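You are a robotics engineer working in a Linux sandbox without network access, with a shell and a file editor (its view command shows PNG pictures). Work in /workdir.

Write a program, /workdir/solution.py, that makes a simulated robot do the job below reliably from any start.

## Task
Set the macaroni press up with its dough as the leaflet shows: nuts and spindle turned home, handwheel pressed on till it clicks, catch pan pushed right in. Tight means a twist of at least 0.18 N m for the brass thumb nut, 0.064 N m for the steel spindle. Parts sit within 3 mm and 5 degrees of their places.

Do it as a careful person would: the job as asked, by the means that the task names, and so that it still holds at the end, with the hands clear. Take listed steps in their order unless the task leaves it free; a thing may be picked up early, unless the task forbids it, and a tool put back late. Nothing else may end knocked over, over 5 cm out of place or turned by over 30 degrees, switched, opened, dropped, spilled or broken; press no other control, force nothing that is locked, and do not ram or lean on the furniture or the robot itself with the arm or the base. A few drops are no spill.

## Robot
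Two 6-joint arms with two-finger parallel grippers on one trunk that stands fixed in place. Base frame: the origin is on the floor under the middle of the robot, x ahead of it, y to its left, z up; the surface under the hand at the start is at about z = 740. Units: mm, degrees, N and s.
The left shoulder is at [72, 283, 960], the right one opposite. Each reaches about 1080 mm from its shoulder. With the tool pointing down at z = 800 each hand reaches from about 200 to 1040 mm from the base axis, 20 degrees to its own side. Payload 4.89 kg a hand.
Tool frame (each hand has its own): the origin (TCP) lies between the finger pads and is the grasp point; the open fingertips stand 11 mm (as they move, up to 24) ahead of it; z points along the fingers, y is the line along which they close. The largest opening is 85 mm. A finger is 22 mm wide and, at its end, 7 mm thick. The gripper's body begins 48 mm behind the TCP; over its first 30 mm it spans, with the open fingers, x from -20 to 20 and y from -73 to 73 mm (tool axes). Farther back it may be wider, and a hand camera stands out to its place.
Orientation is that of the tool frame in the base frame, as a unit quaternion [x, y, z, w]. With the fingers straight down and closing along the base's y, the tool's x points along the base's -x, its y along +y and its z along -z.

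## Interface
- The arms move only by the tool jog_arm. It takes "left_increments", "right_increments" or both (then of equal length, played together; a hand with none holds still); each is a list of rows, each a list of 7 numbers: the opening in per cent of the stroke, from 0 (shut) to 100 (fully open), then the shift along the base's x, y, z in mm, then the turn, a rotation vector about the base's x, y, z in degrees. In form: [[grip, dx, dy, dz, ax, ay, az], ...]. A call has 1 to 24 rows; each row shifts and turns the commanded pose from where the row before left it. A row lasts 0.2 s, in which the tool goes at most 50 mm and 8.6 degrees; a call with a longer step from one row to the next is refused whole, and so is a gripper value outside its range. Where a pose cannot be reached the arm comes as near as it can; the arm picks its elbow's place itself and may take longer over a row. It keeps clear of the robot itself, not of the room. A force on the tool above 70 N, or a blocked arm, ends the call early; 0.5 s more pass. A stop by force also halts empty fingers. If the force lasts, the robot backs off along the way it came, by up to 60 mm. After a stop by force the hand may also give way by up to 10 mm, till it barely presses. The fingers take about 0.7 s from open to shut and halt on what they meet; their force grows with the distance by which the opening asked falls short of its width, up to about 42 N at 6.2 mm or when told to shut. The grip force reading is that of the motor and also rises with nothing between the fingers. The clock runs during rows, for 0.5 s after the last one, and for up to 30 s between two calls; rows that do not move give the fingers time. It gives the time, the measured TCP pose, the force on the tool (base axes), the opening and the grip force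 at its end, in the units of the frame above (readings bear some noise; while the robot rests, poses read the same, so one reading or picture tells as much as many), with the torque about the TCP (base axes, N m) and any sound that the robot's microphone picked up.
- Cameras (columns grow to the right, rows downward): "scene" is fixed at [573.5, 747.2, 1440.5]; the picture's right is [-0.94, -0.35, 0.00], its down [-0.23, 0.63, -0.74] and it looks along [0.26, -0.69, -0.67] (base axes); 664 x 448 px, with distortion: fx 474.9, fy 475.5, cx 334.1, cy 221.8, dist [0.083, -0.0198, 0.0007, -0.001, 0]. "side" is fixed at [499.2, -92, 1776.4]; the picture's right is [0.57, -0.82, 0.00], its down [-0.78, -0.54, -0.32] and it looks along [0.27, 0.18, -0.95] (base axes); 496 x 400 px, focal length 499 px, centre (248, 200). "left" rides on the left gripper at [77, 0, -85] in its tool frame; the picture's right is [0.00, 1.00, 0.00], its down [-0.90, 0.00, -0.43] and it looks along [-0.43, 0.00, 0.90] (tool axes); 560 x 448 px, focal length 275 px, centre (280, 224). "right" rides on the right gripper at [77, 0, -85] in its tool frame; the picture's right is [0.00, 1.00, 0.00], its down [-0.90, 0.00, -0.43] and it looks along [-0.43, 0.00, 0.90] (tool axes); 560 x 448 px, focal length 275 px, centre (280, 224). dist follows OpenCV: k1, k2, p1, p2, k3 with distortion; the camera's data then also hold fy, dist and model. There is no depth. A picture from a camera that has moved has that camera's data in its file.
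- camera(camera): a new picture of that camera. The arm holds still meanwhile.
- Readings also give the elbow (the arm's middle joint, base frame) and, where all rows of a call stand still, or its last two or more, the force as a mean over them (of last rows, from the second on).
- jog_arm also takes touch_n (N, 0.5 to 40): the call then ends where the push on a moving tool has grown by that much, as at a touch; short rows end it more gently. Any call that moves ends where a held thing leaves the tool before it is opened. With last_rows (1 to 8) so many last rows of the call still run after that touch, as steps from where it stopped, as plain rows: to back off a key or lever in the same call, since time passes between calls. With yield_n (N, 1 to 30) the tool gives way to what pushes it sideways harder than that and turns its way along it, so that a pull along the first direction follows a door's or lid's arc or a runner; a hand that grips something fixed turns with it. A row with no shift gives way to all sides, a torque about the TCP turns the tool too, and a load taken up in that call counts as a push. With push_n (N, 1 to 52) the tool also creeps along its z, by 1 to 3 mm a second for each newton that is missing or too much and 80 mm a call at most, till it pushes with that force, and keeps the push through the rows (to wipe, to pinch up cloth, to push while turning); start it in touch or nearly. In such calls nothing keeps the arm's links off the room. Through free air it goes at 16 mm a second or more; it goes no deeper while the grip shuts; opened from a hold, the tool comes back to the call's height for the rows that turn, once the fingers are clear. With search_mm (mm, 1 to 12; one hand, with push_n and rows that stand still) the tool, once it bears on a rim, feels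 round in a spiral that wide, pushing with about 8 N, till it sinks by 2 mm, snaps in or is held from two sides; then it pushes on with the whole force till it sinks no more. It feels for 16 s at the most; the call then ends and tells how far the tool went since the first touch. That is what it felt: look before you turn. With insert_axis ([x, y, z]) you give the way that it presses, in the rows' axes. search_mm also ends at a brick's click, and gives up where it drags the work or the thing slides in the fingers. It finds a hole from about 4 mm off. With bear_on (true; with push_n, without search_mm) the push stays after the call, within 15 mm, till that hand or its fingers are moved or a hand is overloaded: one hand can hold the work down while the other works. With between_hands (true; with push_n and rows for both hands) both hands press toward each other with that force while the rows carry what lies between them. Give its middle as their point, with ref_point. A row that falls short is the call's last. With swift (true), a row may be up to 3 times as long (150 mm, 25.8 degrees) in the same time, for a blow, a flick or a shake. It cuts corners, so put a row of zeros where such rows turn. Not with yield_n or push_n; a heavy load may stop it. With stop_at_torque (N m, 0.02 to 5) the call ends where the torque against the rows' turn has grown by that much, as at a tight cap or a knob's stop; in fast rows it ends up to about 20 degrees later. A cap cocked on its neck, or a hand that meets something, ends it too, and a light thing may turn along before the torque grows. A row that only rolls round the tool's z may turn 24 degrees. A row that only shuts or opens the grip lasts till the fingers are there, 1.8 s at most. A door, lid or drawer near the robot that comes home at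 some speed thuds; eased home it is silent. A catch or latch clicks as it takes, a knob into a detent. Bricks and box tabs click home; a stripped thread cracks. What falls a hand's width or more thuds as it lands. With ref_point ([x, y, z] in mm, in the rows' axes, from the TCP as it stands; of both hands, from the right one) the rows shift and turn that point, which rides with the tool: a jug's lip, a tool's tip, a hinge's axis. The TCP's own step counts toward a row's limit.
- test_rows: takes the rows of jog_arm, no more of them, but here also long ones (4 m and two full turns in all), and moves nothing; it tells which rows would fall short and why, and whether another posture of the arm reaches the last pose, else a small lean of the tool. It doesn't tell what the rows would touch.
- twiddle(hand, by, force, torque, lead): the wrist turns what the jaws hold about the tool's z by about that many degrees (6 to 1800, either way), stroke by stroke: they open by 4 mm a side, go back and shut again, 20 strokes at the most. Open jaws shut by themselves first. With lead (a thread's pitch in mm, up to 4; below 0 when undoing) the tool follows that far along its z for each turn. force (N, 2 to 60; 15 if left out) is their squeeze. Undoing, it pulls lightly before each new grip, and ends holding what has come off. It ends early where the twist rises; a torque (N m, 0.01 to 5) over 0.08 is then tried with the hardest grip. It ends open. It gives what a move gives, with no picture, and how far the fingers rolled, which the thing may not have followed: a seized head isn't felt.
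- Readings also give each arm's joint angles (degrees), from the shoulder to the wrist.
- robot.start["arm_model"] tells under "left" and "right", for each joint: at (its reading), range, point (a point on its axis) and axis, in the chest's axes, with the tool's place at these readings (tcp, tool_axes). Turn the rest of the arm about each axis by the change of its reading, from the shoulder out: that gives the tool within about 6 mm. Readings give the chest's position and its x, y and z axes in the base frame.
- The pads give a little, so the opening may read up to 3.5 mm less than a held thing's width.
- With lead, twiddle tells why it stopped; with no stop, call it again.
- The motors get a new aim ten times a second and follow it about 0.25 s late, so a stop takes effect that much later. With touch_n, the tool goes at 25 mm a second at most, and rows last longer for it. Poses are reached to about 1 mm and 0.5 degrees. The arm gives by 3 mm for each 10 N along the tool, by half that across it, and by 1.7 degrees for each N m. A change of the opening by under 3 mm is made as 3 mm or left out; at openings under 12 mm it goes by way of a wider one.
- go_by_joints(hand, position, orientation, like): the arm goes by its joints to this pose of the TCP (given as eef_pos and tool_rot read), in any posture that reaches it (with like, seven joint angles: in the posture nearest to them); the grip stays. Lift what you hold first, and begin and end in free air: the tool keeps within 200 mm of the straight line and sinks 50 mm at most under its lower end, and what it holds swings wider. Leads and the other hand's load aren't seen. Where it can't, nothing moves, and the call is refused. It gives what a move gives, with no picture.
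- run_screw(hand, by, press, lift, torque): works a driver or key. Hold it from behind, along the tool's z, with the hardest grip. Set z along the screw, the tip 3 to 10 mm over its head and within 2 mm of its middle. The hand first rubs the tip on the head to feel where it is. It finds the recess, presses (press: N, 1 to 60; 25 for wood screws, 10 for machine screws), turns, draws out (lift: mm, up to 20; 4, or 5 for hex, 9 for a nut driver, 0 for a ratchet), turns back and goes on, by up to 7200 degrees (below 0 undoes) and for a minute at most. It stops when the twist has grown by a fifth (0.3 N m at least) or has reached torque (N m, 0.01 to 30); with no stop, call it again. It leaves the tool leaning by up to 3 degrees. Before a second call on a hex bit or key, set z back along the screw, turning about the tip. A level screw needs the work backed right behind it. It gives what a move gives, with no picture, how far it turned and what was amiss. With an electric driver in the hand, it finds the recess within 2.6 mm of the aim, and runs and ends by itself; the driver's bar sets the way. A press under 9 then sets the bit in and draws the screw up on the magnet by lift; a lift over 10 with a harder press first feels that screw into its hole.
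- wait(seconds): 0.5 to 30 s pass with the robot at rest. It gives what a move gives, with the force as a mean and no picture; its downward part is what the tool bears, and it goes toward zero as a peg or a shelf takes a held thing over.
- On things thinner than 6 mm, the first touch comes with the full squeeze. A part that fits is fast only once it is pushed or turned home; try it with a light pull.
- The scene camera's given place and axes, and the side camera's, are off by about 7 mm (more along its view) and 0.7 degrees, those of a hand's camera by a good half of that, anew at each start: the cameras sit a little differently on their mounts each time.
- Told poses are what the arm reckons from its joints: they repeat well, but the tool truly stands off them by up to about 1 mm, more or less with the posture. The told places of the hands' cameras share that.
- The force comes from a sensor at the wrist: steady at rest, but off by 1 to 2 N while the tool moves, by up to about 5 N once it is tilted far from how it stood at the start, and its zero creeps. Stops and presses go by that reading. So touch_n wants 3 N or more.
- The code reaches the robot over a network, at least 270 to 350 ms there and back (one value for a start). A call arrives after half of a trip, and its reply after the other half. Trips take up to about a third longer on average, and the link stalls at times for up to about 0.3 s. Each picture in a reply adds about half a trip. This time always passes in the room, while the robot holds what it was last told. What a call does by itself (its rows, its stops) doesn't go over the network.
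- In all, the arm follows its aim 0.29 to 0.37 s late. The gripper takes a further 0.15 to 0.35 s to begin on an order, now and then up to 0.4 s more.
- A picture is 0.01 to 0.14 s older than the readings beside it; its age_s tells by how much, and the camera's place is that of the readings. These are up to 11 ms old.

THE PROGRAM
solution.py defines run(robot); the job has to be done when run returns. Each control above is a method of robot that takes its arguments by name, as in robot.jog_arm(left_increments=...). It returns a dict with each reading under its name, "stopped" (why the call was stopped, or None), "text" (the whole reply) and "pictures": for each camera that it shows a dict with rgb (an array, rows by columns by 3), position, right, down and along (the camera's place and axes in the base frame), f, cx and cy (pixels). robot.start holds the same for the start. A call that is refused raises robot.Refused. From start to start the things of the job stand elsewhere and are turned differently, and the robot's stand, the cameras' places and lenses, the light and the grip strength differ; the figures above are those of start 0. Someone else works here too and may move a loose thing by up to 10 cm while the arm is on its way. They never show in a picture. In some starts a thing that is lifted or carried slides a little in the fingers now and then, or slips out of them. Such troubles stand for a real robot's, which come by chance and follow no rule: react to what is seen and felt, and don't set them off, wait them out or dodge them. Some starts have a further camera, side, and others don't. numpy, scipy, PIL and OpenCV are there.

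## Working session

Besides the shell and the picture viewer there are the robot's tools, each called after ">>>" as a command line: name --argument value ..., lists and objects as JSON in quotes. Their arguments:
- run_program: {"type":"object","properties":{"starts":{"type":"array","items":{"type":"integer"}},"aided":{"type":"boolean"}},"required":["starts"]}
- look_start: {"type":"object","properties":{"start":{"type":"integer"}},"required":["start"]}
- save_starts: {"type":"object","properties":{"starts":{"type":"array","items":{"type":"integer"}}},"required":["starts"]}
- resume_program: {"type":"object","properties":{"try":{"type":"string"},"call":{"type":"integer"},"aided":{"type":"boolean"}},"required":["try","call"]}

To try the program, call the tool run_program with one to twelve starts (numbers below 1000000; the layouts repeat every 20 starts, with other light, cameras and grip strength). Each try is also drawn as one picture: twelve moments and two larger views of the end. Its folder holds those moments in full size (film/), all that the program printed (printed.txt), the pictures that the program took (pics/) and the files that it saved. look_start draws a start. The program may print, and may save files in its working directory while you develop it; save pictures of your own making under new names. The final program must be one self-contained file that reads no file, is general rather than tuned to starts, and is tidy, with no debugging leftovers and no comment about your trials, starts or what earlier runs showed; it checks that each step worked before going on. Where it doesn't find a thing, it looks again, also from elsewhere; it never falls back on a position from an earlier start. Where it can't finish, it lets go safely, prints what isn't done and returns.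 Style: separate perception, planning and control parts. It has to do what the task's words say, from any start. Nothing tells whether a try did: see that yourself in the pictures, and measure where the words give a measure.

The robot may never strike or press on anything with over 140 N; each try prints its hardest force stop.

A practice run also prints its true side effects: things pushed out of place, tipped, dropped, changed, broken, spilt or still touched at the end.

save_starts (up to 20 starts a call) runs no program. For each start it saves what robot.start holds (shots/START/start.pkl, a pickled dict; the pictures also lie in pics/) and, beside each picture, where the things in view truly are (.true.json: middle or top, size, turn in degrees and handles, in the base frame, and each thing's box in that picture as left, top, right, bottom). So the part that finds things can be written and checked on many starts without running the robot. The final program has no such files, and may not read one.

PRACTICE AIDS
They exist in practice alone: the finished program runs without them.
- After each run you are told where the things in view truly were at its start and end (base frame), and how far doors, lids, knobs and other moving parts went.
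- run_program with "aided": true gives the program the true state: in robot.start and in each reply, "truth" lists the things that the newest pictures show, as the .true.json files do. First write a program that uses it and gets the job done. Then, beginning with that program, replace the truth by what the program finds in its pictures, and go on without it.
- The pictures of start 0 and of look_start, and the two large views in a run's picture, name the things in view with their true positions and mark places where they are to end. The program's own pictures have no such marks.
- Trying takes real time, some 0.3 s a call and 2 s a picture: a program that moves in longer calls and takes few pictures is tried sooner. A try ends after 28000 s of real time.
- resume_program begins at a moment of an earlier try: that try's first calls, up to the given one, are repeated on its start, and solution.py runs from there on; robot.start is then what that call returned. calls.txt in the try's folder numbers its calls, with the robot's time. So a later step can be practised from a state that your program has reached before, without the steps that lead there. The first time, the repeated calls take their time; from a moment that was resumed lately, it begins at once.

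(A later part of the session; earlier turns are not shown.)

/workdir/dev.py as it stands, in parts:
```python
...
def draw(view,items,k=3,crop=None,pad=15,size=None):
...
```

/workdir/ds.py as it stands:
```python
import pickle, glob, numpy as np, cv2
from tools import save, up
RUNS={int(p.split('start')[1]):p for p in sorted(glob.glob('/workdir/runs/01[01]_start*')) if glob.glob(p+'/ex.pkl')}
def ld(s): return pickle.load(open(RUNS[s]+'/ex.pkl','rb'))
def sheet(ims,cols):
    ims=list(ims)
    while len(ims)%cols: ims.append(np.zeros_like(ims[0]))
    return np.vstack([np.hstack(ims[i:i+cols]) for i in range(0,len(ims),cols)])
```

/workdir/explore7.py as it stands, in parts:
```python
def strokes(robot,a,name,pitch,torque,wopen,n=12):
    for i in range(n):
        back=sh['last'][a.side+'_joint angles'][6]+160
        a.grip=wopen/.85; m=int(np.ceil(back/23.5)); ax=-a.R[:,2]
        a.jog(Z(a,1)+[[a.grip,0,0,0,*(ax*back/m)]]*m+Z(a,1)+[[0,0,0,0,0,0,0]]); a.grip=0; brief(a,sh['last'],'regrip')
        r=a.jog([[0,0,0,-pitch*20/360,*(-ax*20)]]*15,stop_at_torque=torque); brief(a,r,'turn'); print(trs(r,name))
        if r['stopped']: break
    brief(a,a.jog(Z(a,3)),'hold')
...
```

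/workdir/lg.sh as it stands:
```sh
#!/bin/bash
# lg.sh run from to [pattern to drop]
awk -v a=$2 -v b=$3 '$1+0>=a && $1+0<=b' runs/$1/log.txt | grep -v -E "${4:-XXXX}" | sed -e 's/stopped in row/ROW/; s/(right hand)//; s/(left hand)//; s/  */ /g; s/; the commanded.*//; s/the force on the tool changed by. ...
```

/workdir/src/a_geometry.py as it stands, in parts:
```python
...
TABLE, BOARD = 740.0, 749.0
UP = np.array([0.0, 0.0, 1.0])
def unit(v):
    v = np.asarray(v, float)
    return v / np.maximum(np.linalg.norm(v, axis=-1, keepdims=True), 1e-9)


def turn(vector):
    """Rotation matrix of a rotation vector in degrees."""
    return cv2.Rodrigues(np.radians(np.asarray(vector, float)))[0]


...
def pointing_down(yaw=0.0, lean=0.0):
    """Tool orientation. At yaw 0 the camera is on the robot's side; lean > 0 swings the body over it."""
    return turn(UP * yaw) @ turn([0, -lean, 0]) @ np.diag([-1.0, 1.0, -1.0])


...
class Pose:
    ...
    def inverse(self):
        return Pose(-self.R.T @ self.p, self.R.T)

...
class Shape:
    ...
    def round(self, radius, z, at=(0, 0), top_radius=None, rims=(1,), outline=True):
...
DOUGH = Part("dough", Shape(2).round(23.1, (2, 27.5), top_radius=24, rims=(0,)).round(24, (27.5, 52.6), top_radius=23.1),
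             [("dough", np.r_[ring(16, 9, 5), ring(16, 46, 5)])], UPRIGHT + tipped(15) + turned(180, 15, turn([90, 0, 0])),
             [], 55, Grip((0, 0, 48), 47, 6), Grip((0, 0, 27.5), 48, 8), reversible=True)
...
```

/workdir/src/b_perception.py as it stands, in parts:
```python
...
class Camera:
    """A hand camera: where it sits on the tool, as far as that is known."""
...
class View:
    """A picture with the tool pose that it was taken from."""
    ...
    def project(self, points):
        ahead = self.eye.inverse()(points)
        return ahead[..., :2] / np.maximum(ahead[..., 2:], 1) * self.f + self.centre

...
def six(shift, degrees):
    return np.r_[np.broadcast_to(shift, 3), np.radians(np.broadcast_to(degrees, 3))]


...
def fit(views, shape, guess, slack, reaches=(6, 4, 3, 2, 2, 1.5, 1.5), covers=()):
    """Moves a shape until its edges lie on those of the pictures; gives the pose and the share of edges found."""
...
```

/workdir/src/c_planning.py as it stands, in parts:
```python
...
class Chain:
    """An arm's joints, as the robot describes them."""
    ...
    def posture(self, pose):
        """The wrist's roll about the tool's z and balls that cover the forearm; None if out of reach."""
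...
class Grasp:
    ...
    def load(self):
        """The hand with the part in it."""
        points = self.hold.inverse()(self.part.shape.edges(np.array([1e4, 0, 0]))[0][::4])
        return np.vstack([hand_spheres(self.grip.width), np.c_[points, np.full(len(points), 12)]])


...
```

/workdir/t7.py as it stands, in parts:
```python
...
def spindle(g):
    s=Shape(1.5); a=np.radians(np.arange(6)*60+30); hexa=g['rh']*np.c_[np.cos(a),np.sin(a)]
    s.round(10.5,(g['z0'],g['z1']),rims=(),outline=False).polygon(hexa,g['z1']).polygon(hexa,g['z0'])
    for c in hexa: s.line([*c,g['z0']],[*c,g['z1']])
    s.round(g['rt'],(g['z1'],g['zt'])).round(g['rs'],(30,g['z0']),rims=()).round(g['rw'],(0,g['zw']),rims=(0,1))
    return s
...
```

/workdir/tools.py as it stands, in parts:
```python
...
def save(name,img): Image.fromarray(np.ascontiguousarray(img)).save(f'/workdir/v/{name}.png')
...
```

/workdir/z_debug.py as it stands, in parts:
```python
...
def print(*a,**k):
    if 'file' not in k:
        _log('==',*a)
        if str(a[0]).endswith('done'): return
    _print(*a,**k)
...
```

```bash
cd /workdir && ./lg.sh 013_start13 760 1060 'jog r n[34] p.*ff0|stand|look' | cut -c1-150
```

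```text
 761.7 jog r n24 p[ 722.1 -265.6 908.3] roll-38 w85.0/85 ff0.1 F[-0.7 0.7 1.1] Mz0.0 
 766.1 jog r n14 p[ 722.9 -266.5 908.4] roll42 w85.0/85 ff0.1 F[0. 1.1 0.8] Mz-0.01 
 766.1 search spindle [52, 53] ['0.71 [ 724.1 -264.8 749.2] y30 t2.8', '0.21 [ 704.3 -281.9 741.4] y42 t2.0']
 766.1 examine spindle 0.67 [ 720.4 -265.7 749.1] y30 t0.0 [ 720.4 -265.7 792.6] [([720.0, -265.0, 792.0], -90.0, 0)]
 766.1 grasp 0.00 lean 0 spare 20 [ 720.4 -265.7 832.4] y180 t180.0
 770.1 jog r n11 p[ 720.5 -265.4 882. ] roll2 w41.0/41 ff0.1 F[-0.4 1. 1.2] Mz0.0 
 770.1 examine spindle 0.67 [ 720.4 -265.7 749.1] y30 t0.0 [ 720.4 -265.7 792.6] [([720.0, -265.0, 792.0], -90.0, 0)]
 772.6 jog r n4 p[ 720.8 -266.3 874.8] roll2 w41.3/41 ff0.0 F[-0.5 0.9 0.9] Mz0.01 
 774.1 jog r n3 p[ 720.4 -265.3 874.1] roll2 w41.3/41 ff0.0 F[-0.5 1. 0.9] Mz0.0 
 775.8 jog r n3 p[ 720.3 -265.2 874.9] roll2 w41.3/41 ff0.0 F[-0.4 1.5 1. ] Mz0.01 
 779.7 jog r n15 {'touch_n': 5.0} p[ 720.4 -265.5 832.9] roll2 w41.0/41 ff0.0 F[-0.9 0.7 1.3] Mz0.02 
 781.0 jog r n2 p[ 720.5 -265.6 833.1] roll2 w41.0/41 ff0.0 F[-0.8 1. 0.9] Mz0.01 
 783.2 jog r n1 p[ 720.4 -265.6 833.2] roll2 w20.7/0 ff31.2 F[-0.3 0.5 1.7] Mz0.02 
 784.5 jog r n2 p[ 720.4 -265.6 833.2] roll2 w20.7/0 ff30.6 F[-0.2 0.5 1. ] Mz0.01 
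 787.1 jog r n8 p[ 720. -265.5 878.3] roll2 w20.7/0 ff30.7 F[-0.6 0.6 0. ] Mz-0.01 
 787.1 plan_seating 0.00 [ 0. 0. 179.5] y-30 t0.0
 794.2 jog r n26 p[ 625.5 12.8 1030.3] roll-105 w20.7/0 ff30.9 F[ 0. 1.1 -0.1] Mz-0.01 
 794.2 held spindle 0.66 [0. 0. 0. 0. 0. 0.] at [625.5 13.5 989.4] [([626.0, 14.0, 990.0], 42.0, 1)]
 796.7 jog r n4 p[ 624.9 12.3 1018.4] roll-105 w20.7/0 ff29.9 F[-0.6 0.6 0.9] Mz0.01 
 796.7 held spindle 0.69 [0. 0. 0. 0. 0. 0.] at [625. 12.6 977.7] [([626.0, 13.0, 978.0], 42.0, 1)]
 798.9 jog r n3 p[ 624.9 12.3 1018.4] roll-105 w20.7/0 ff30.6 F[-0.6 0.7 0.5] Mz0.01 
 800.4 jog r n3 p[ 625.7 12.6 1017.7] roll-105 w20.7/0 ff30.4 F[-0.7 0.9 0.5] Mz0.0 
 802.0 jog r n3 p[ 625.1 12.3 1017.6] roll-104 w20.7/0 ff31.0 F[-0.6 0.6 0.1] Mz0.01 
 804.6 jog r n9 {'touch_n': 5} p[ 624.8 12.3 1004.7] roll-105 w20.7/0 ff30.5 F[-0.1 1.5 1.2] Mz0.01 ROW 9 : TOUCH
 804.6 lowered spindle [-0.3 -0.1 1.1] [([625.0, 14.0, 964.0], 41.0, 0)]
 812.7 jog r n30 {'push_n': 5, 'stop_at_torque': 0.25} p[ 625.1 12.5 1001.9] roll127 w20.7/0 ff30.9 F[-0.4 1. 3.6] Mz0.02 
 812.7 screw height 11.3 twist 0.02 [([625.0, 14.0, 961.0], 170.0, 0)]
 814.3 jog r n1 p[ 625. 12.5 1000.9] roll127 w34.7/35 ff0.1 F[-0.3 0.7 0.5] Mz0.01 
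 815.8 jog r n3 p[ 625. 12.5 1001. ] roll127 w34.7/35 ff0.0 F[-0.3 1. 0.5] Mz0.01 
 817.3 jog r n3 p[ 625.9 13. 1002. ] roll127 w34.7/35 ff0.1 F[0.3 0.5 0.9] Mz0.01 
 818.9 jog r n3 p[ 625.2 11.5 1000.9] roll127 w34.7/35 ff0.1 F[-0.8 0.7 0.4] Mz0.0 
 822.5 jog r n13 p[ 625.2 11.8 1000.8] roll-113 w34.7/35 ff0.1 F[-0.4 0.9 0.6] Mz-0.01 
 824.1 jog r n1 p[ 625.3 11.8 1000.9] roll-113 w20.7/0 ff30.9 F[-0.1 1. 1. ] Mz-0.01 
 832.8 jog r n25 {'stop_at_torque': 0.075} p[625.2 13. 998.3] roll135 w20.7/0 ff30.9 F[-1.1 3.6 1.3] Mz0.02 
 832.8 screw height 8.7 twist 0.03 [([625.0, 14.0, 958.0], -78.0, 0)]
 834.4 jog r n1 p[624.6 11.6 998.1] roll135 w35.5/35 ff0.0 F[-0.5 0.9 0.6] Mz-0.01 
 836.0 jog r n3 p[625.4 12. 998.3] roll135 w35.5/35 ff0.1 F[0.1 1. 0.5] Mz0.0 
 837.6 jog r n3 p[625.1 12.8 999.2] roll135 w35.5/35 ff0.1 F[-0.5 0.6 0.6] Mz-0.01 
 839.2 jog r n3 p[626.1 13.6 998.3] roll135 w35.5/35 ff0.1 F[-0.1 0.6 0.3] Mz-0.01 
 843.4 jog r n16 p[625.8 13.1 998.1] roll-164 w35.5/35 ff0.2 F[-0.4 0.9 0.9] Mz0.0 
 845.0 jog r n1 p[625.8 12.6 998.1] roll-164 w20.7/0 ff30.3 F[-0.3 0.2 0.9] Mz0.0 
 853.3 jog r n30 {'stop_at_torque': 0.075} p[625.2 13.2 994.5] roll135 w20.7/0 ff31.1 F[-1.2 3. 1.1] Mz0.02 
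 853.3 screw height 5.1 twist 0.02 [([625.0, 14.0, 955.0], -18.0, 0)]
 854.9 jog r n1 p[625.6 12.2 995.8] roll134 w34.7/35 ff0.1 F[-0.8 1.1 0.5] Mz-0.01 
 856.5 jog r n3 p[625. 13.2 994.7] roll135 w34.7/35 ff0.1 F[-1. 0.7 0.9] Mz0.01 
 858.0 jog r n3 p[625.8 12.3 994.6] roll135 w34.7/35 ff0.1 F[-0.2 0.4 0.7] Mz0.0 
 859.5 jog r n3 p[625.7 12.4 995.5] roll134 w34.7/35 ff0.1 F[-0.3 0.4 0.5] Mz-0.01 
 863.7 jog r n16 p[625.5 12.6 995.1] roll-166 w34.7/35 ff0.1 F[-1. 0.9 1. ] Mz0.02 
 865.5 jog r n1 p[625.5 12.6 995.1] roll-166 w20.7/0 ff31.0 F[-0.9 0.6 0.6] Mz0.02 
 873.7 jog r n31 {'stop_at_torque': 0.075} p[624.8 12.8 992. ] roll135 w20.7/0 ff30.4 F[-0.3 0.4 1. ] Mz0.01 
 873.7 screw height 2.0 twist -0.01 [([625.0, 14.0, 952.0], 42.0, 0)]
 875.3 jog r n1 p[624.8 12.8 992. ] roll135 w34.7/35 ff0.0 F[-0.8 0.9 0.8] Mz0.01 
 876.9 jog r n3 p[625.3 12. 991.9] roll135 w34.7/35 ff0.0 F[-0.2 0.8 1.1] Mz0.0 
 878.5 jog r n3 p[626.4 12.6 991.9] roll135 w34.7/35 ff0.1 F[-0.7 0.9 0.9] Mz-0.01 
 880.0 jog r n3 p[625. 12.7 992.1] roll135 w34.7/35 ff0.1 F[-0.1 0.5 0.9] Mz-0.01 
 884.1 jog r n16 p[624.7 12.4 992.1] roll-165 w34.7/35 ff0.0 F[-0.7 0.5 1.1] Mz0.01 
 885.7 jog r n1 p[624.7 12.2 992.2] roll-165 w20.7/0 ff31.1 F[-0.4 -0.4 1.1] Mz-0.01 
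 890.8 jog r n31 {'stop_at_torque': 0.075} p[625.1 12.5 990.3] roll-0 w20.7/0 ff30.3 F[-0.7 0.7 0.6] Mz-0.08 ROW 19 : TORQUE
 890.8 screw height 0.1 twist -0.09 [([625.0, 14.0, 950.0], -123.0, 0)]
 892.3 jog r n3 p[625.1 12.5 990.3] roll2 w20.7/0 ff31.2 F[-0.5 0.3 1. ] Mz0.08 
 892.3 screw height 0.1 twist 0.07 [([625.0, 14.0, 950.0], -126.0, 0)]
 893.9 jog r n3 p[625.1 12.5 990.2] roll6 w20.7/0 ff31.1 F[-0.3 0.9 1.3] Mz0.08 
 893.9 screw height 0.0 twist 0.07 [([625.0, 14.0, 950.0], -129.0, 0)]
 895.5 jog r n3 p[625.1 12.5 990.2] roll9 w20.7/0 ff30.6 F[-0.7 0.7 1. ] Mz0.12 
 895.5 screw height 0.0 twist 0.11 [([625.0, 14.0, 950.0], -132.0, 0)]
 897.1 jog r n3 p[625.1 12.5 990.1] roll12 w20.7/0 ff30.6 F[-0.2 0.2 0.8] Mz0.12 
 897.1 screw height -0.1 twist 0.11 [([625.0, 14.0, 950.0], -135.0, 0)]
 898.6 jog r n3 p[625.1 12.5 990.1] roll15 w20.7/0 ff30.9 F[-0.3 0.6 0.2] Mz0.1 
 898.6 screw height -0.1 twist 0.09 [([625.0, 14.0, 950.0], -138.0, 0)]
 900.1 jog r n3 p[625.1 12.5 990. ] roll17 w20.7/0 ff30.9 F[-0.3 0.4 1.1] Mz0.6 
 900.1 screw height -0.2 twist 0.59 [([625.0, 14.0, 950.0], -139.0, 0)]
 901.7 jog r n1 p[625.1 12.5 990.1] roll18 w34.7/35 ff0.1 F[0.1 1. 1.1] Mz0.0 
 903.8 jog r n6 p[ 624.8 12.3 1015.1] roll18 w34.7/35 ff0.0 F[-0.3 0.6 0.5] Mz-0.02 
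 906.4 jog r n5 p[ 625.1 12.5 1038.2] roll18 w85.0/85 ff0.0 F[-0.7 1.2 0.6] Mz-0.01 
 906.4 seat check spindle True [([625.0, 14.0, 950.0], -139.0, 0)]
 906.4 == spindle: done
 911.4 jog r n17 p[ 691.4 -115.3 892.9] roll55 w85.0/85 ff0.0 F[0. 0.7 0.8] Mz0.0 
 915.7 jog r n14 p[ 691.3 -115.1 893. ] roll-25 w85.0/85 ff0.1 F[-0.5 0.9 1.1] Mz0.0 
 915.7 search handwheel [58, 59] ['0.90 [ 690.2 -116.7 749.5] y0 t3.3']
 915.7 examine handwheel 0.87 [ 689.2 -116.5 749.2] y-0 t0.0 [ 689.2 -116.5 762.2] [([689.0, -116.0, 762.0], 76.0, 0)]
 915.7 grasp 0.01 lean 0 spare 20 [ 689.2 -116.5 779.9] y-165 t180.0
 920.2 jog r n11 p[ 689.5 -116.6 830. ] roll-0 w76.4/76 ff0.1 F[-0.5 0.8 0.9] Mz0.01 
 920.2 examine handwheel 0.84 [ 689.1 -116.5 749.3] y-0 t0.0 [ 689.1 -116.5 762.3] [([689.0, -116.0, 762.0], 76.0, 0)]
 922.7 jog r n4 p[ 689.7 -116.4 822.2] roll-0 w76.4/76 ff0.1 F[-0.6 0.3 1.1] Mz0.0 
 924.3 jog r n3 p[ 688.7 -116.8 821.2] roll-0 w76.4/76 ff0.0 F[-0.7 0.9 1.8] Mz0.0 
 925.8 jog r n3 p[ 688.6 -115.7 822.4] roll0 w76.4/76 ff0.0 F[-0.3 1.2 0.6] Mz0.0 
 929.8 jog r n15 {'touch_n': 5.0} p[ 688.8 -117.4 780.7] roll-0 w76.4/76 ff0.1 F[-0.5 0.5 0.7] Mz0.0 
 931.1 jog r n2 p[ 688.8 -117.5 780.7] roll-0 w76.4/76 ff0.0 F[-0.7 0.7 0.7] Mz0.0 
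 933.5 jog r n1 p[ 688.7 -117.4 780.8] roll-0 w55.8/0 ff30.8 F[-0.4 0.5 0.6] Mz0.01 
 934.9 jog r n2 p[ 688.7 -117.4 780.8] roll-0 w55.8/0 ff30.5 F[-0.6 0.7 0.7] Mz0.0 
 937.1 jog r n6 p[ 688.7 -117.7 805.2] roll-0 w55.8/0 ff30.4 F[-0.2 0.1 0. ] Mz-0.01 
 937.1 plan_seating 0.00 [ 0. 0. 244.] y180 t0.0
 939.1 jog r n20 p[ 688.6 -117.7 924.7] roll-0 w2.0/0 ff1.5 F[-0.7 0.9 0.2] Mz-0.01 ROW 5 : the held thing left the tool
 939.1 == handwheel: ROW 5 : the held thing left the tool
 940.5 jog r n2 p[ 688.5 -117.7 924.6] roll-1 w0.0/0 ff25.1 F[-0.7 0.8 0.4] Mz-0.01 
 942.1 jog r n1 p[ 688.5 -117.7 924.7] roll-1 w12.1/12 ff0.0 F[-0.5 0.8 0.5] Mz-0.01 
 944.7 jog r n8 {'touch_n': 12} p[ 688.5 -117.8 954.6] roll-1 w12.1/12 ff0.1 F[-0.5 0.9 0.2] Mz-0.02 
 946.1 jog r n2 p[ 688.5 -117.8 954.4] roll-1 w12.1/12 ff0.1 F[-0.9 0.7 0.7] Mz-0.02 
 949.2 jog r n11 p[ 688.7 -117.5 892.7] roll-25 w85.0/85 ff0.1 F[-0.5 0.5 1.1] Mz0.01 
 953.5 jog r n14 p[ 688.4 -117.3 891.6] roll55 w85.0/85 ff0.0 F[-0.3 0.7 1. ] Mz-0.01 
 953.5 search handwheel [61, 62] ['0.15 [674.8 -94.7 760.8] y60 t44.5']
 953.5 search handwheel [61, 62] ['0.79 [686.8 -43. 740.8] y1 t22.3', '0.29 [664.5 -56.5 757.2] y-0 t43.8', '0.23 [823.9 23.7 764.1] y-80 t88.8']
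 953.5 examine handwheel 0.79 [686.6 -43.1 740.9] y-1 t22.2 [687.7 -47.8 752.9] [([688.0, -51.0, 761.0], -72.0, 157)]
 957.9 jog r n8 p[687.8 -47.8 952.9] roll60 w85.0/85 ff0.2 F[-0.8 0.6 1.1] Mz-0.01 
 962.4 jog r n15 p[687.1 -48. 982.9] roll-20 w85.0/85 ff0.1 F[-0.7 0.8 0.8] Mz-0.01 
 962.4 search handwheel [63, 64] ['0.77 [686.7 -42.8 741.1] y-46 t21.8']
 962.4 examine handwheel 0.77 [686.9 -42.7 740.9] y-46 t21.8 [687.9 -47.4 753. ] [([688.0, -51.0, 761.0], -72.0, 157)]
 962.4 grasp 0.46 lean 0 spare 20 [689.5 -55. 772.2] y-94 t158.2
 970.0 jog r n22 p[694. -73.2 818.5] roll-77 w76.4/76 ff0.1 F[0.3 0.4 1.5] Mz0.04 
 970.0 examine handwheel 0.73 [686.7 -43. 740.6] y-47 t21.0 [687.9 -47.5 752.8] [([688.0, -51.0, 761.0], -72.0, 157)]
 972.5 jog r n4 p[693. -69.2 811.1] roll-76 w76.4/76 ff0.0 F[-0.5 0.2 1.3] Mz0.0 
 974.0 jog r n3 p[693.1 -69.3 811.1] roll-76 w76.4/76 ff0.1 F[-0.2 0.3 1.2] Mz0.01 
 975.6 jog r n3 p[693.9 -68.9 811.1] roll-75 w76.4/76 ff0.2 F[-0.2 0.5 1. ] Mz0.02 
 979.3 jog r n14 {'touch_n': 5.0} p[689.8 -55.4 772.4] roll-74 w76.4/76 ff0.1 F[0.1 0.9 1.4] Mz0.04 
 980.7 jog r n2 p[689.7 -55.2 772.6] roll-74 w76.4/76 ff0.0 F[0.2 0.4 1.8] Mz0.03 
 983.0 jog r n1 p[689.6 -55.3 772.8] roll-74 w55.8/0 ff30.8 F[0.4 0.5 1.6] Mz0.03 
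 984.4 jog r n2 p[689.6 -55.3 772.8] roll-74 w55.8/0 ff30.5 F[0.2 0.7 1.8] Mz0.03 
 986.5 jog r n6 p[689.6 -55.4 797.1] roll-74 w55.8/0 ff31.1 F[0.4 0.4 0. ] Mz0.02 
 986.5 plan_seating 0.00 [ 0. 0. 244.] y60 t0.0
 994.0 jog r n27 p[ 624.8 11.6 1040.5] roll0 w55.8/0 ff30.5 F[-0.1 0.6 0.7] Mz0.0 
 994.0 held handwheel 0.71 [0. 0. 0. 0. 0. 0.] at [ 625. 12. 1019.4] [([624.0, 12.0, 1029.0], -132.0, 178)]
 996.2 jog r n3 p[ 624.6 12.3 1039.4] roll0 w55.8/0 ff30.9 F[0.1 0.4 0.6] Mz0.0 
 999.7 jog r n12 {'touch_n': 5} p[ 624.8 12.6 1017.9] roll-0 w55.8/0 ff30.9 F[-0.1 0.3 1.2] Mz0.0 ROW 12 : TOUCH
 999.7 lowered handwheel [ 0.1 0.4 -0.6] [([624.0, 14.0, 1006.0], -132.0, 178)]
1001.9 jog r n6 {'push_n': 18} p[ 624.8 12.7 1017.9] roll-0 w55.8/0 ff31.0 F[-1.9 -0.8 16.6] Mz0.0 
1004.1 jog r n6 {'push_n': 30} p[ 624.9 12.7 1017.6] roll-0 w55.8/0 ff31.1 F[-1.4 -0.9 29.4] Mz0.0 
1006.3 jog r n6 {'push_n': 45} p[ 625.6 13.1 1002.1] roll-0 w55.4/0 ff30.0 F[-1.7 -1. 32.2] Mz-0.07 
1006.3 == handwheel: it does not click
1007.7 jog r n2 p[ 625.6 13.1 1001.8] roll-0 w55.4/0 ff29.1 F[-1.5 -1.1 31.6] Mz-0.05 
1009.1 jog r n11 {'touch_n': 12} p[ 625.8 13.2 1001.9] roll-0 w55.4/0 ff29.3 F[0.6 0.3 2.4] Mz0.0 ROW 3 : TOUCH
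1009.1 plan_put_down 0.02 [795. -59.7 740. ] y-120 t0.0
1016.4 jog r n26 p[793.2 -60.1 804. ] roll2 w55.4/0 ff28.9 F[-0.9 0.3 0.4] Mz-0.01 
1016.4 held handwheel 0.38 [ 3.02 0.11 -0.85 0.08 6.55 -0. ] at [791.8 -60.3 783.7] [([792.0, -59.0, 808.0], -143.0, 179)]
1018.5 jog r n3 p[794.9 -59.4 803.8] roll2 w55.4/0 ff28.8 F[0.1 0.4 0.6] Mz-0.01 
1020.1 jog r n3 p[794.7 -60.4 804.5] roll2 w55.4/0 ff28.9 F[0.3 0.9 0.4] Mz-0.02 
1021.7 jog r n3 p[795.2 -59.1 804.4] roll2 w55.4/0 ff28.9 F[0.1 0.3 0.4] Mz0.01 
1026.3 jog r n18 {'touch_n': 3} p[795.2 -60.1 770.4] roll2 w55.4/0 ff28.9 F[-0.6 0.6 0.8] Mz0.0 
1027.7 jog r n2 p[795.2 -60.1 770.5] roll2 w55.4/0 ff29.1 F[-0.3 0.6 0.8] Mz0.0 
1029.3 jog r n1 p[795.2 -60.1 770.6] roll2 w76.0/76 ff0.0 F[-0.3 0.6 1.3] Mz0.0 
1031.6 jog r n7 p[795. -60. 814.6] roll2 w76.0/76 ff0.1 F[ 0. -0.3 0.8] Mz0.0 
1035.2 jog r n13 p[794.9 -60.1 892.7] roll57 w84.6/85 ff0.1 F[0. 0.7 0.7] Mz0.0 
1039.5 jog r n14 p[794.7 -60.1 892.7] roll-23 w84.6/85 ff0.0 F[-0.1 0.9 1. ] Mz0.0 
1039.5 search handwheel [68, 69] ['0.91 [795.5 -60.5 729.6] y136 t6.0', '0.35 [775.7 -71.1 754.1] y40 t38.1']
1039.5 examine handwheel 0.91 [795.2 -60.2 729.4] y136 t5.1 [794.1 -60. 742.4] [([793.0, -59.0, 753.0], -143.0, 180)]
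1039.5 grasp 0.55 lean 0 spare 20 [792.3 -59.7 763. ] y166 t174.9
1045.4 jog r n16 p[788.8 -59.3 812.7] roll32 w76.0/76 ff0.1 F[-0.3 0.6 1.1] Mz-0.01 
1045.4 examine handwheel 0.88 [794.8 -60.2 729.2] y136 t3.9 [793.9 -60. 742.2] [([793.0, -59.0, 753.0], -143.0, 180)]
1047.9 jog r n4 p[789.6 -59.1 804.8] roll32 w76.0/76 ff0.0 F[-0.1 0.9 0.9] Mz0.01 
1049.5 jog r n3 p[789.7 -59.1 804.8] roll32 w76.0/76 ff0.0 F[-0.6 1.2 0.6] Mz0.0 
1053.7 jog r n15 {'touch_n': 5.0} p[792.5 -59.2 762.8] roll32 w76.0/76 ff0.1 F[-0.2 0.7 1. ] Mz-0.01 
1055.1 jog r n2 p[792.4 -59.1 762.7] roll32 w76.0/76 ff0.0 F[-0.3 0.9 0.8] Mz-0.01 
1057.3 jog r n1 p[792.4 -59.1 762.8] roll32 w55.8/0 ff30.8 F[-0.6 1. 0.4] Mz0.0 
1058.6 jog r n2 p[792.4 -59.2 762.8] roll32 w55.8/0 ff31.0 F[-0.9 0.8 0.7] Mz0.0 
```

```bash
cd /workdir; head -c 1500 runs/013_start13/calls.txt; echo; ./lg.sh 013_start2 0 100 | tail -22 | cut -c1-140; ./lg.sh 013_start0 0 100 | tail -22| cut -c1-140; ls v | tail -50 | tr '\n' ' '
```

```text
1 3.4 s jog_arm
2 6.4 s jog_arm
3 6.8 s camera
4 11.7 s jog_arm
5 12.1 s camera
6 16.1 s jog_arm
7 16.4 s camera
8 20.7 s jog_arm
9 21.1 s camera
10 26.2 s jog_arm
11 26.5 s camera
12 29.1 s jog_arm
13 29.5 s camera
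14 32.3 s jog_arm
15 32.6 s camera
16 40.2 s jog_arm
17 44.6 s jog_arm
18 45.0 s camera
19 48.9 s jog_arm
20 49.2 s camera
21 53.4 s jog_arm
22 53.7 s camera
23 59.2 s jog_arm
24 59.6 s camera
25 62.4 s jog_arm
26 62.8 s camera
27 65.5 s jog_arm
28 65.9 s camera
29 76.0 s jog_arm
30 76.3 s camera
31 80.3 s jog_arm
32 80.7 s camera
33 84.4 s jog_arm
34 84.7 s camera
35 86.8 s jog_arm
36 88.4 s jog_arm
37 89.9 s jog_arm
38 93.9 s jog_arm
39 95.3 s jog_arm
40 97.6 s jog_arm
41 99.0 s jog_arm
42 101.1 s jog_arm
43 105.8 s jog_arm
44 106.1 s camera
45 109.7 s jog_arm
46 110.1 s camera
47 111.8 s jog_arm
48 113.5 s jog_arm
49 115.1 s jog_arm
50 118.2 s jog_arm
51 119.8 s jog_arm
52 122.1 s jog_arm
53 124.0 s jog_arm
54 124.4 s camera
55 128.6 s jog_arm
56 129.0 s camera
57 133.1 s jog_arm
58 133.5 s camera
59 137.4 s jog_arm
60 137.7 s camera
61 139.9 s jog_arm
62 143.9 s jog_arm
63 145.2 s jog_arm
64 147.6 s jog_arm
65 148.9 s jog_arm
66 151.1 s jog_arm
67 156.6 s jog_arm
68 157.0 s camera
69 160.4 s jog_arm
70 160.7 s camera
71 162.5 s jog_arm
72 164.1 s jog_arm
73 165.7 s jog_arm
74 169.7 s jog_arm
75 171.2 s jog_arm
76 173.4 s jog_arm
77 175.3 s jog_arm
78 175.7 s camera
79 179.7 s jog_arm
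80 180.1 s camera
81 184.0 s jog_arm
82 184.4 s camera
83 188.4 s jog_arm
84 
 42.3 == left side: a pose is out of reach
 43.6 jog l n2 p[ 429.6 419.9 1040. ] roll22 w85.2/85 ff0.0 F[-0.3 2.2 -1.5] Mz0.03 
 43.6 == left side: a pose is out of reach
 45.0 jog l n2 p[ 429.6 419.9 1040. ] roll22 w85.2/85 ff0.1 F[-0.5 2. -1.3] Mz0.03 
 45.0 == left side: a pose is out of reach
 46.4 jog l n2 p[ 429.6 419.9 1040. ] roll22 w85.2/85 ff0.0 F[-0.6 2. -1.4] Mz0.02 
 46.4 == left side: a pose is out of reach
 47.8 jog l n2 p[ 429.6 419.9 1040. ] roll22 w85.2/85 ff0.0 F[-0.4 2.2 -1.5] Mz0.03 
 47.8 Traceback (most recent call last):
 File "solution.py", line 1563, in run
 try: _run(robot)
 ~~~~^^^^^^^
 File "solution.py", line 1508, in run
 Job(robot).run()
 ~~~~~~~~~~~~~~^^
 File "solution.py", line 1496, in run
 self.attempt("left side", self.get_to_know, self.left, [DIE, BARREL, DOUGH, PLUNGER, PAN])
 ~~~~~~~~~~~~^^^^^^^^^^^^^^^^^^^^^^^^^^^^^^^^^^^^^^^^^^^^^^^^^^^^^^^^^^^^^^^^^^^^^^^^^^^^^^
 File "solution.py", line 1491, in attempt
 raise Setback(f"{name} failed")
<run_path>.Setback: left side failed

 47.2 jog r n2 p[ 744.1 44.8 1030.3] roll-35 w85.1/85 ff0.1 F[ 0.4 -0.1 -0.2] Mz0.0 
 49.4 jog r n6 p[ 744.8 44.1 1000.3] roll-35 w85.1/85 ff0.0 F[0.5 0.1 0.3] Mz0.01 
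 49.4 look #5 r [-0. -0. 0.3]
 49.4 == right side: a pose is out of reach
 51.4 jog r n2 p[ 744.7 44.1 1000.2] roll-35 w85.1/85 ff0.0 F[0.6 0.3 0.4] Mz0.02 
 52.6 jog r n1 p[ 744.7 44.1 1000.2] roll-35 w85.1/85 ff0.1 F[0.5 0.2 0.3] Mz0.01 
 55.2 jog r n8 {'touch_n': 12} p[ 744.4 43.9 1030.3] roll-35 w85.1/85 ff0.1 F[0.5 0.3 0.1] Mz-0.01 
 56.7 jog r n2 p[ 744.4 43.9 1030.3] roll-35 w85.1/85 ff0.1 F[ 0.5 0.3 -0.2] Mz-0.01 
 56.7 Traceback (most recent call last):
 File "solution.py", line 1563, in run
 try: _run(robot)
 ~~~~^^^^^^^
 File "solution.py", line 1508, in run
 Job(robot).run()
 ~~~~~~~~~~~~~~^^
 File "solution.py", line 1495, in run
 self.attempt("right side", self.get_to_know, self.right, [BRIDGE, NUT, SPINDLE, HANDWHEEL])
 ~~~~~~~~~~~~^^^^^^^^^^^^^^^^^^^^^^^^^^^^^^^^^^^^^^^^^^^^^^^^^^^^^^^^^^^^^^^^^^^^^^^^^^^^^^^
 File "solution.py", line 1491, in attempt
 raise Setback(f"{name} failed")
<run_path>.Setback: right side failed

a.png b.png side0.png side1.png 
```

```bash
cd /workdir
./lg.sh 013_start0 0 30 | cut -c1-140 | head -20; cat > t30.py <<'E'
from dev import *
import pickle
st=pickle.load(open(glob.glob('shots/*/start.pkl')[0],'rb'))
for side in ('left','right'):
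    c=Chain(st,side); print(side,c.limits, c.home)
    for z in (900,1000,1045):
        print('z',z)
        for y in range(400,-401,-100):
            xs=[x for x in range(200,1100,10) if c.posture(Pose([x,y,z],pointing_down()))]
            print(' ',y,xs[:1],xs[-1:],end=';')
        print()
E
python t30.py
```

```text
 3.4 jog l n12 p[ 429.7 419.6 1040. ] roll21 w85.1/85 ff0.1 F[-0.4 0.1 0.3] Mz-0.01 
 6.6 jog r n11 p[ 699.6 0.3 1044.7] roll23 w85.1/85 ff0.0 F[ 0. -0.1 0.3] Mz0.01 
 6.6 look #0 r [ 0.3 -0.2 -0.1]
 6.6 search stand [0] ['0.76 [729.4 18.6 740. ] y-82 t0.0', '0.28 [693.5 13. 740.1] y98 t0.0', '0.26 [733.8 -9.7 739.9] y-82 t0.0']
 11.7 jog r n15 p[ 744.5 44.4 1000.3] roll-35 w85.1/85 ff0.1 F[0.4 0.1 0.3] Mz0.01 
 11.7 look #1 r [-0.1 -0. 0. ]
 11.7 == right side: a pose is out of reach
 13.6 jog r n2 p[ 744.5 44.4 1000.3] roll-35 w85.1/85 ff0.1 F[0.2 0. 0. ] Mz0.01 
 14.9 jog r n1 p[ 744.5 44.4 1000.3] roll-35 w85.1/85 ff0.1 F[0.2 0. 0.1] Mz0.01 
 17.4 jog r n8 {'touch_n': 12} p[ 744.7 44. 1030.9] roll-35 w85.1/85 ff0.0 F[ 0. 0.4 -0.3] Mz0.0 
 18.8 jog r n2 p[ 744.6 44. 1030.9] roll-35 w85.1/85 ff0.2 F[ 0.1 0.3 -0.4] Mz0.0 
 21.0 jog r n6 p[ 744.2 45.1 1000.3] roll-35 w85.1/85 ff0.0 F[0.2 0.4 0.1] Mz0.01 
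 21.0 look #2 r [0.1 0.1 0. ]
 21.0 == right side: a pose is out of reach
 23.0 jog r n2 p[ 744.2 45.1 1000.3] roll-35 w85.1/85 ff0.1 F[0.3 0.2 0.3] Mz0.02 
 24.2 jog r n1 p[ 744.2 45.1 1000.2] roll-35 w85.1/85 ff0.1 F[0.3 0.4 0.4] Mz0.02 
 26.8 jog r n8 {'touch_n': 12} p[ 744.2 45. 1030.3] roll-35 w85.1/85 ff0.1 F[0.6 0.1 0.1] Mz0.0 
 28.3 jog r n2 p[ 744.1 45. 1030.4] roll-35 w85.1/85 ff0.1 F[ 0.7 0.4 -0.1] Mz0.0 
 File "solution.py", line 1563, in run
 try: _run(robot)
left [[-170.  170.]
 [ -95.  112.]
 [   2.  164.]
 [ -66.  273.]
 [-170.  170.]
 [-175.  175.]] [  5.64  16.38  91.72 108.13  89.95   5.56]
z 900
  400 [290] [950];  300 [260] [950];  200 [200] [930];  100 [200] [900];  0 [200] [850];  -100 [200] [790];  -200 [200] [710];  -300 [200] [600];  -400 [200] [430];
z 1000
  400 [200] [930];  300 [200] [920];  200 [200] [900];  100 [200] [870];  0 [200] [820];  -100 [200] [750];  -200 [200] [670];  -300 [200] [550];  -400 [200] [350];
z 1045
  400 [200] [910];  300 [200] [900];  200 [200] [880];  100 [200] [850];  0 [200] [800];  -100 [200] [730];  -200 [200] [640];  -300 [200] [510];  -400 [200] [290];
right [[-170.  170.]
 [ -95.  112.]
 [   2.  164.]
 [ -66.  273.]
 [-170.  170.]
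 [-175.  175.]] [  1.81   2.02 107.25 109.29  90.07   1.85]
z 900
  400 [200] [430];  300 [200] [600];  200 [200] [710];  100 [200] [790];  0 [200] [850];  -100 [200] [900];  -200 [200] [930];  -300 [260] [950];  -400 [290] [960];
z 1000
  400 [200] [350];  300 [200] [550];  200 [200] [670];  100 [200] [750];  0 [200] [820];  -100 [200] [860];  -200 [200] [900];  -300 [200] [920];  -400 [200] [930];
z 1045
  400 [200] [290];  300 [200] [510];  200 [200] [640];  100 [200] [730];  0 [200] [800];  -100 [200] [850];  -200 [200] [880];  -300 [200] [900];  -400 [200] [910];
```

```bash
cd /workdir && ls shots | tr '\n' ' '; ls shots/0 shots/0/pics; cat > t30.py <<'E'
from dev import *
import pickle,json
def truths(s):
    d={}
    for f in glob.glob(f'shots/{s}/pics/*.true.json'):
        j=json.load(open(f))
        for t in (j if isinstance(j,list) else j['things']): d[t['name'],round(t['centre'][0]/20)]=t
    return list(d.values())
if __name__=='__main__':
  for s in range(20):
    st=pickle.load(open(f'shots/{s}/start.pkl','rb')); T=truths(s)
    t=[t for t in T if t['name'].endswith('stand')][0]; R=turn(UP*t['yaw']); S=Pose(np.r_[t['centre'][:2],TABLE]+20*R[:,1],R)
    out=[]
    for side,items in (('left',[(0,1020)]),('right',[(0,1042),(64,982),(-64,982)])):
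        c=Chain(st,side); c.limits[2,0]=-8
        for dx,z in items:
            p=S([dx,0,z-740]); u=unit((p-c.points[0])*[1,1,0])
            m=[k for k in range(-60,300,5) if c.posture(Pose(p+k*u,pointing_down()))]
            out.append(m[-1] if m else None)
    far=[]
    for t in T:
        n=t['name'].split()[-1]
        if n in('die','barrel','dough','plunger','pan','nut','spindle','handwheel','bridge'):
            c=Chain(st,'left' if n in('die','barrel','dough','plunger','pan') else 'right'); p=np.r_[t['centre'][:2],900]; u=unit((p-c.points[0])*[1,1,0])
            m=[k for k in range(-60,100,10) if c.posture(Pose(p+k*u,pointing_down()))]
            if not m or m[-1]<70: far.append((n,m[-1:]))
    print(s,S.p[:2].round(),round(S.yaw),out,far,np.round(st['chest position']))
E
python t30.py
```

```text
0 1 10 11 12 13 14 15 16 17 18 19 2 3 4 5 6 7 8 9 shots/0:
pics
start.pkl

shots/0/pics:
000_left.json
000_left.png
000_left.true.json
000_right.json
000_right.png
000_right.true.json
000_scene.json
000_scene.png
000_scene.true.json
000_side.json
000_side.png
000_side.true.json
0 [722.  15.] -82 [90, 65, 115, 60] [('handwheel', [50])] [ -0.   0. 960.]
1 [595.  -3.] -7 [185, 180, 155, 245] [] [ -0.  -0. 960.]
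2 [ 689. -151.] -164 [20, 175, 260, 135] [] [  0.   0. 960.]
3 [698.  -8.] 31 [100, 100, 55, 185] [] [ -0.   0. 960.]
4 [673.  42.] -97 [145, 90, 155, 70] [] [  0.   0. 960.]
5 [676.   2.] 173 [125, 110, 180, 85] [] [  0.   0. 960.]
6 [ 637. -149.] 177 [55, 220, 295, 185] [] [  0.  -0. 960.]
7 [607. -45.] -149 [150, 195, 280, 155] [] [ -0.   0. 960.]
8 [682.  17.] 95 [125, 100, 85, 150] [] [ -0.   0. 960.]
9 [660.  25.] -90 [150, 110, 170, 95] [] [ -0.   0. 960.]
10 [ 632. -105.] -180 [90, 205, 285, 170] [] [ -0.  -0. 960.]
11 [677. -49.] 168 [95, 140, 205, 115] [] [ -0.   0. 960.]
12 [657. -56.] -158 [105, 160, 245, 120] [] [  0.   0. 960.]
13 [625.  13.] -168 [170, 145, 225, 110] [] [ -0.   0. 960.]
14 [651.  81.] -22 [185, 85, 75, 135] [] [  0.  -0. 960.]
15 [606. -51.] -164 [145, 200, 285, 160] [] [ -0.   0. 960.]
16 [551.  79.] 171 [270, 160, 215, 140] [] [ -0.  -0. 960.]
17 [711. -10.] 12 [85, 90, 50, 170] [] [ -0.  -0. 960.]
18 [763.  34.] 13 [65, 20, -15, 105] [('barrel', [50])] [ -0.  -0. 960.]
19 [800. -84.] -87 [-30, 45, 90, 45] [('barrel', [50])] [ -0.   0. 960.]
```

```bash
cd /workdir && cat > rp.py <<'E'
from dev import *
def pics(run):
    P=pickle.load(open(glob.glob(f'/workdir/runs/{run}')[0]+'/pics.pkl','rb'))
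    for p in P: p['rgb']=cv2.imdecode(p['rgb'],1)
    return P
def view(p):
    c=Camera(); c.mount=Pose(*p['mount']); return View(p,c,p['w'])
def crop(v,point,half,k):
    q=v.project(np.array(point,float)); return up(cv2.getRectSubPix(v.rgb,(2*half,2*half),tuple(map(float,q))),k)
def ptruth(p,n): return [t for t in p['truth'] or [] if t['name'].endswith(n)]
E
cat > t31.py <<'E'
from rp import *
P=pics('013_start13')
ims=[]
for i,n in ((15,'die'),(16,'die'),(17,'die'),(28,'dough'),(29,'dough'),(60,'handwheel'),(63,'handwheel'),(64,'handwheel'),(65,'handwheel'),(66,'handwheel'),(68,'handwheel'),(70,'handwheel')):
    v=view(P[i]); ims.append(crop(v,ptruth(P[i],n)[0]['centre'],100 if i in(16,17,28,29,66) else 50,1.6 if i in(16,17,28,29,66) else 3.2))
save('a',sheet(ims,4))
E
python t31.py; ls runs/011_start2*/ex.pkl | head -3
```

```text
runs/011_start23/ex.pkl
runs/011_start24/ex.pkl
runs/011_start25/ex.pkl
```

View /workdir/v/a.png

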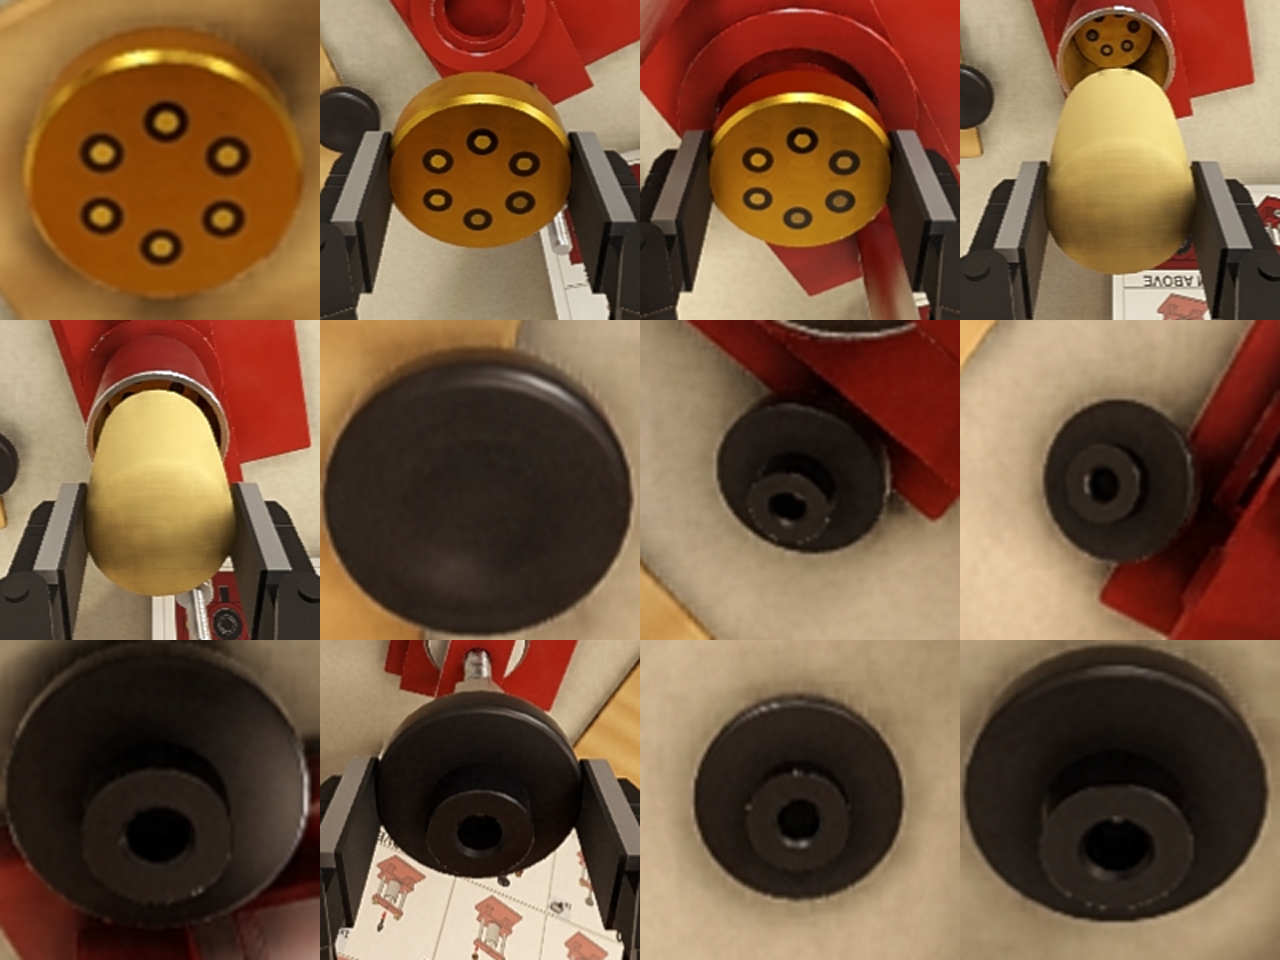

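```bash
cd /workdir && cat > t31.py <<'E'
from rp import *
P=pics('013_start13')
ims=[]
for i in (25,27,28,29):
    v=view(P[i]); t=ptruth(P[i],'dough')[0]; pose=Pose(np.array(t['centre'])+[1,0,-27.5])
    if i==28: pose=v.tool@Pose(*P[i]['held'][1:]).inverse()
    ims.append(draw(v,[(DOUGH.shape,pose)],4 if i==25 else 2.5,size=480))
    print(i,t['size'],fit([v],DOUGH.shape,pose,six([0.4, 0.3, 0.4], 0.3), (2, 1.5, 1.5))[1])
for i in (18,24,30,36):
    v=view(P[i]); ims.append(cv2.resize(v.rgb[:,56:-56],(480,480)))
save('a',sheet(ims,4))
E
python t31.py
```

```text
25 [48.0, 48.0, 55.0] 0.8042818898674352
27 [48.0, 48.0, 55.0] 0.7657041868144024
28 [48.0, 48.0, 55.0] 0.3142076346377854
29 [48.0, 48.0, 55.0] 0.45644022566771025
```

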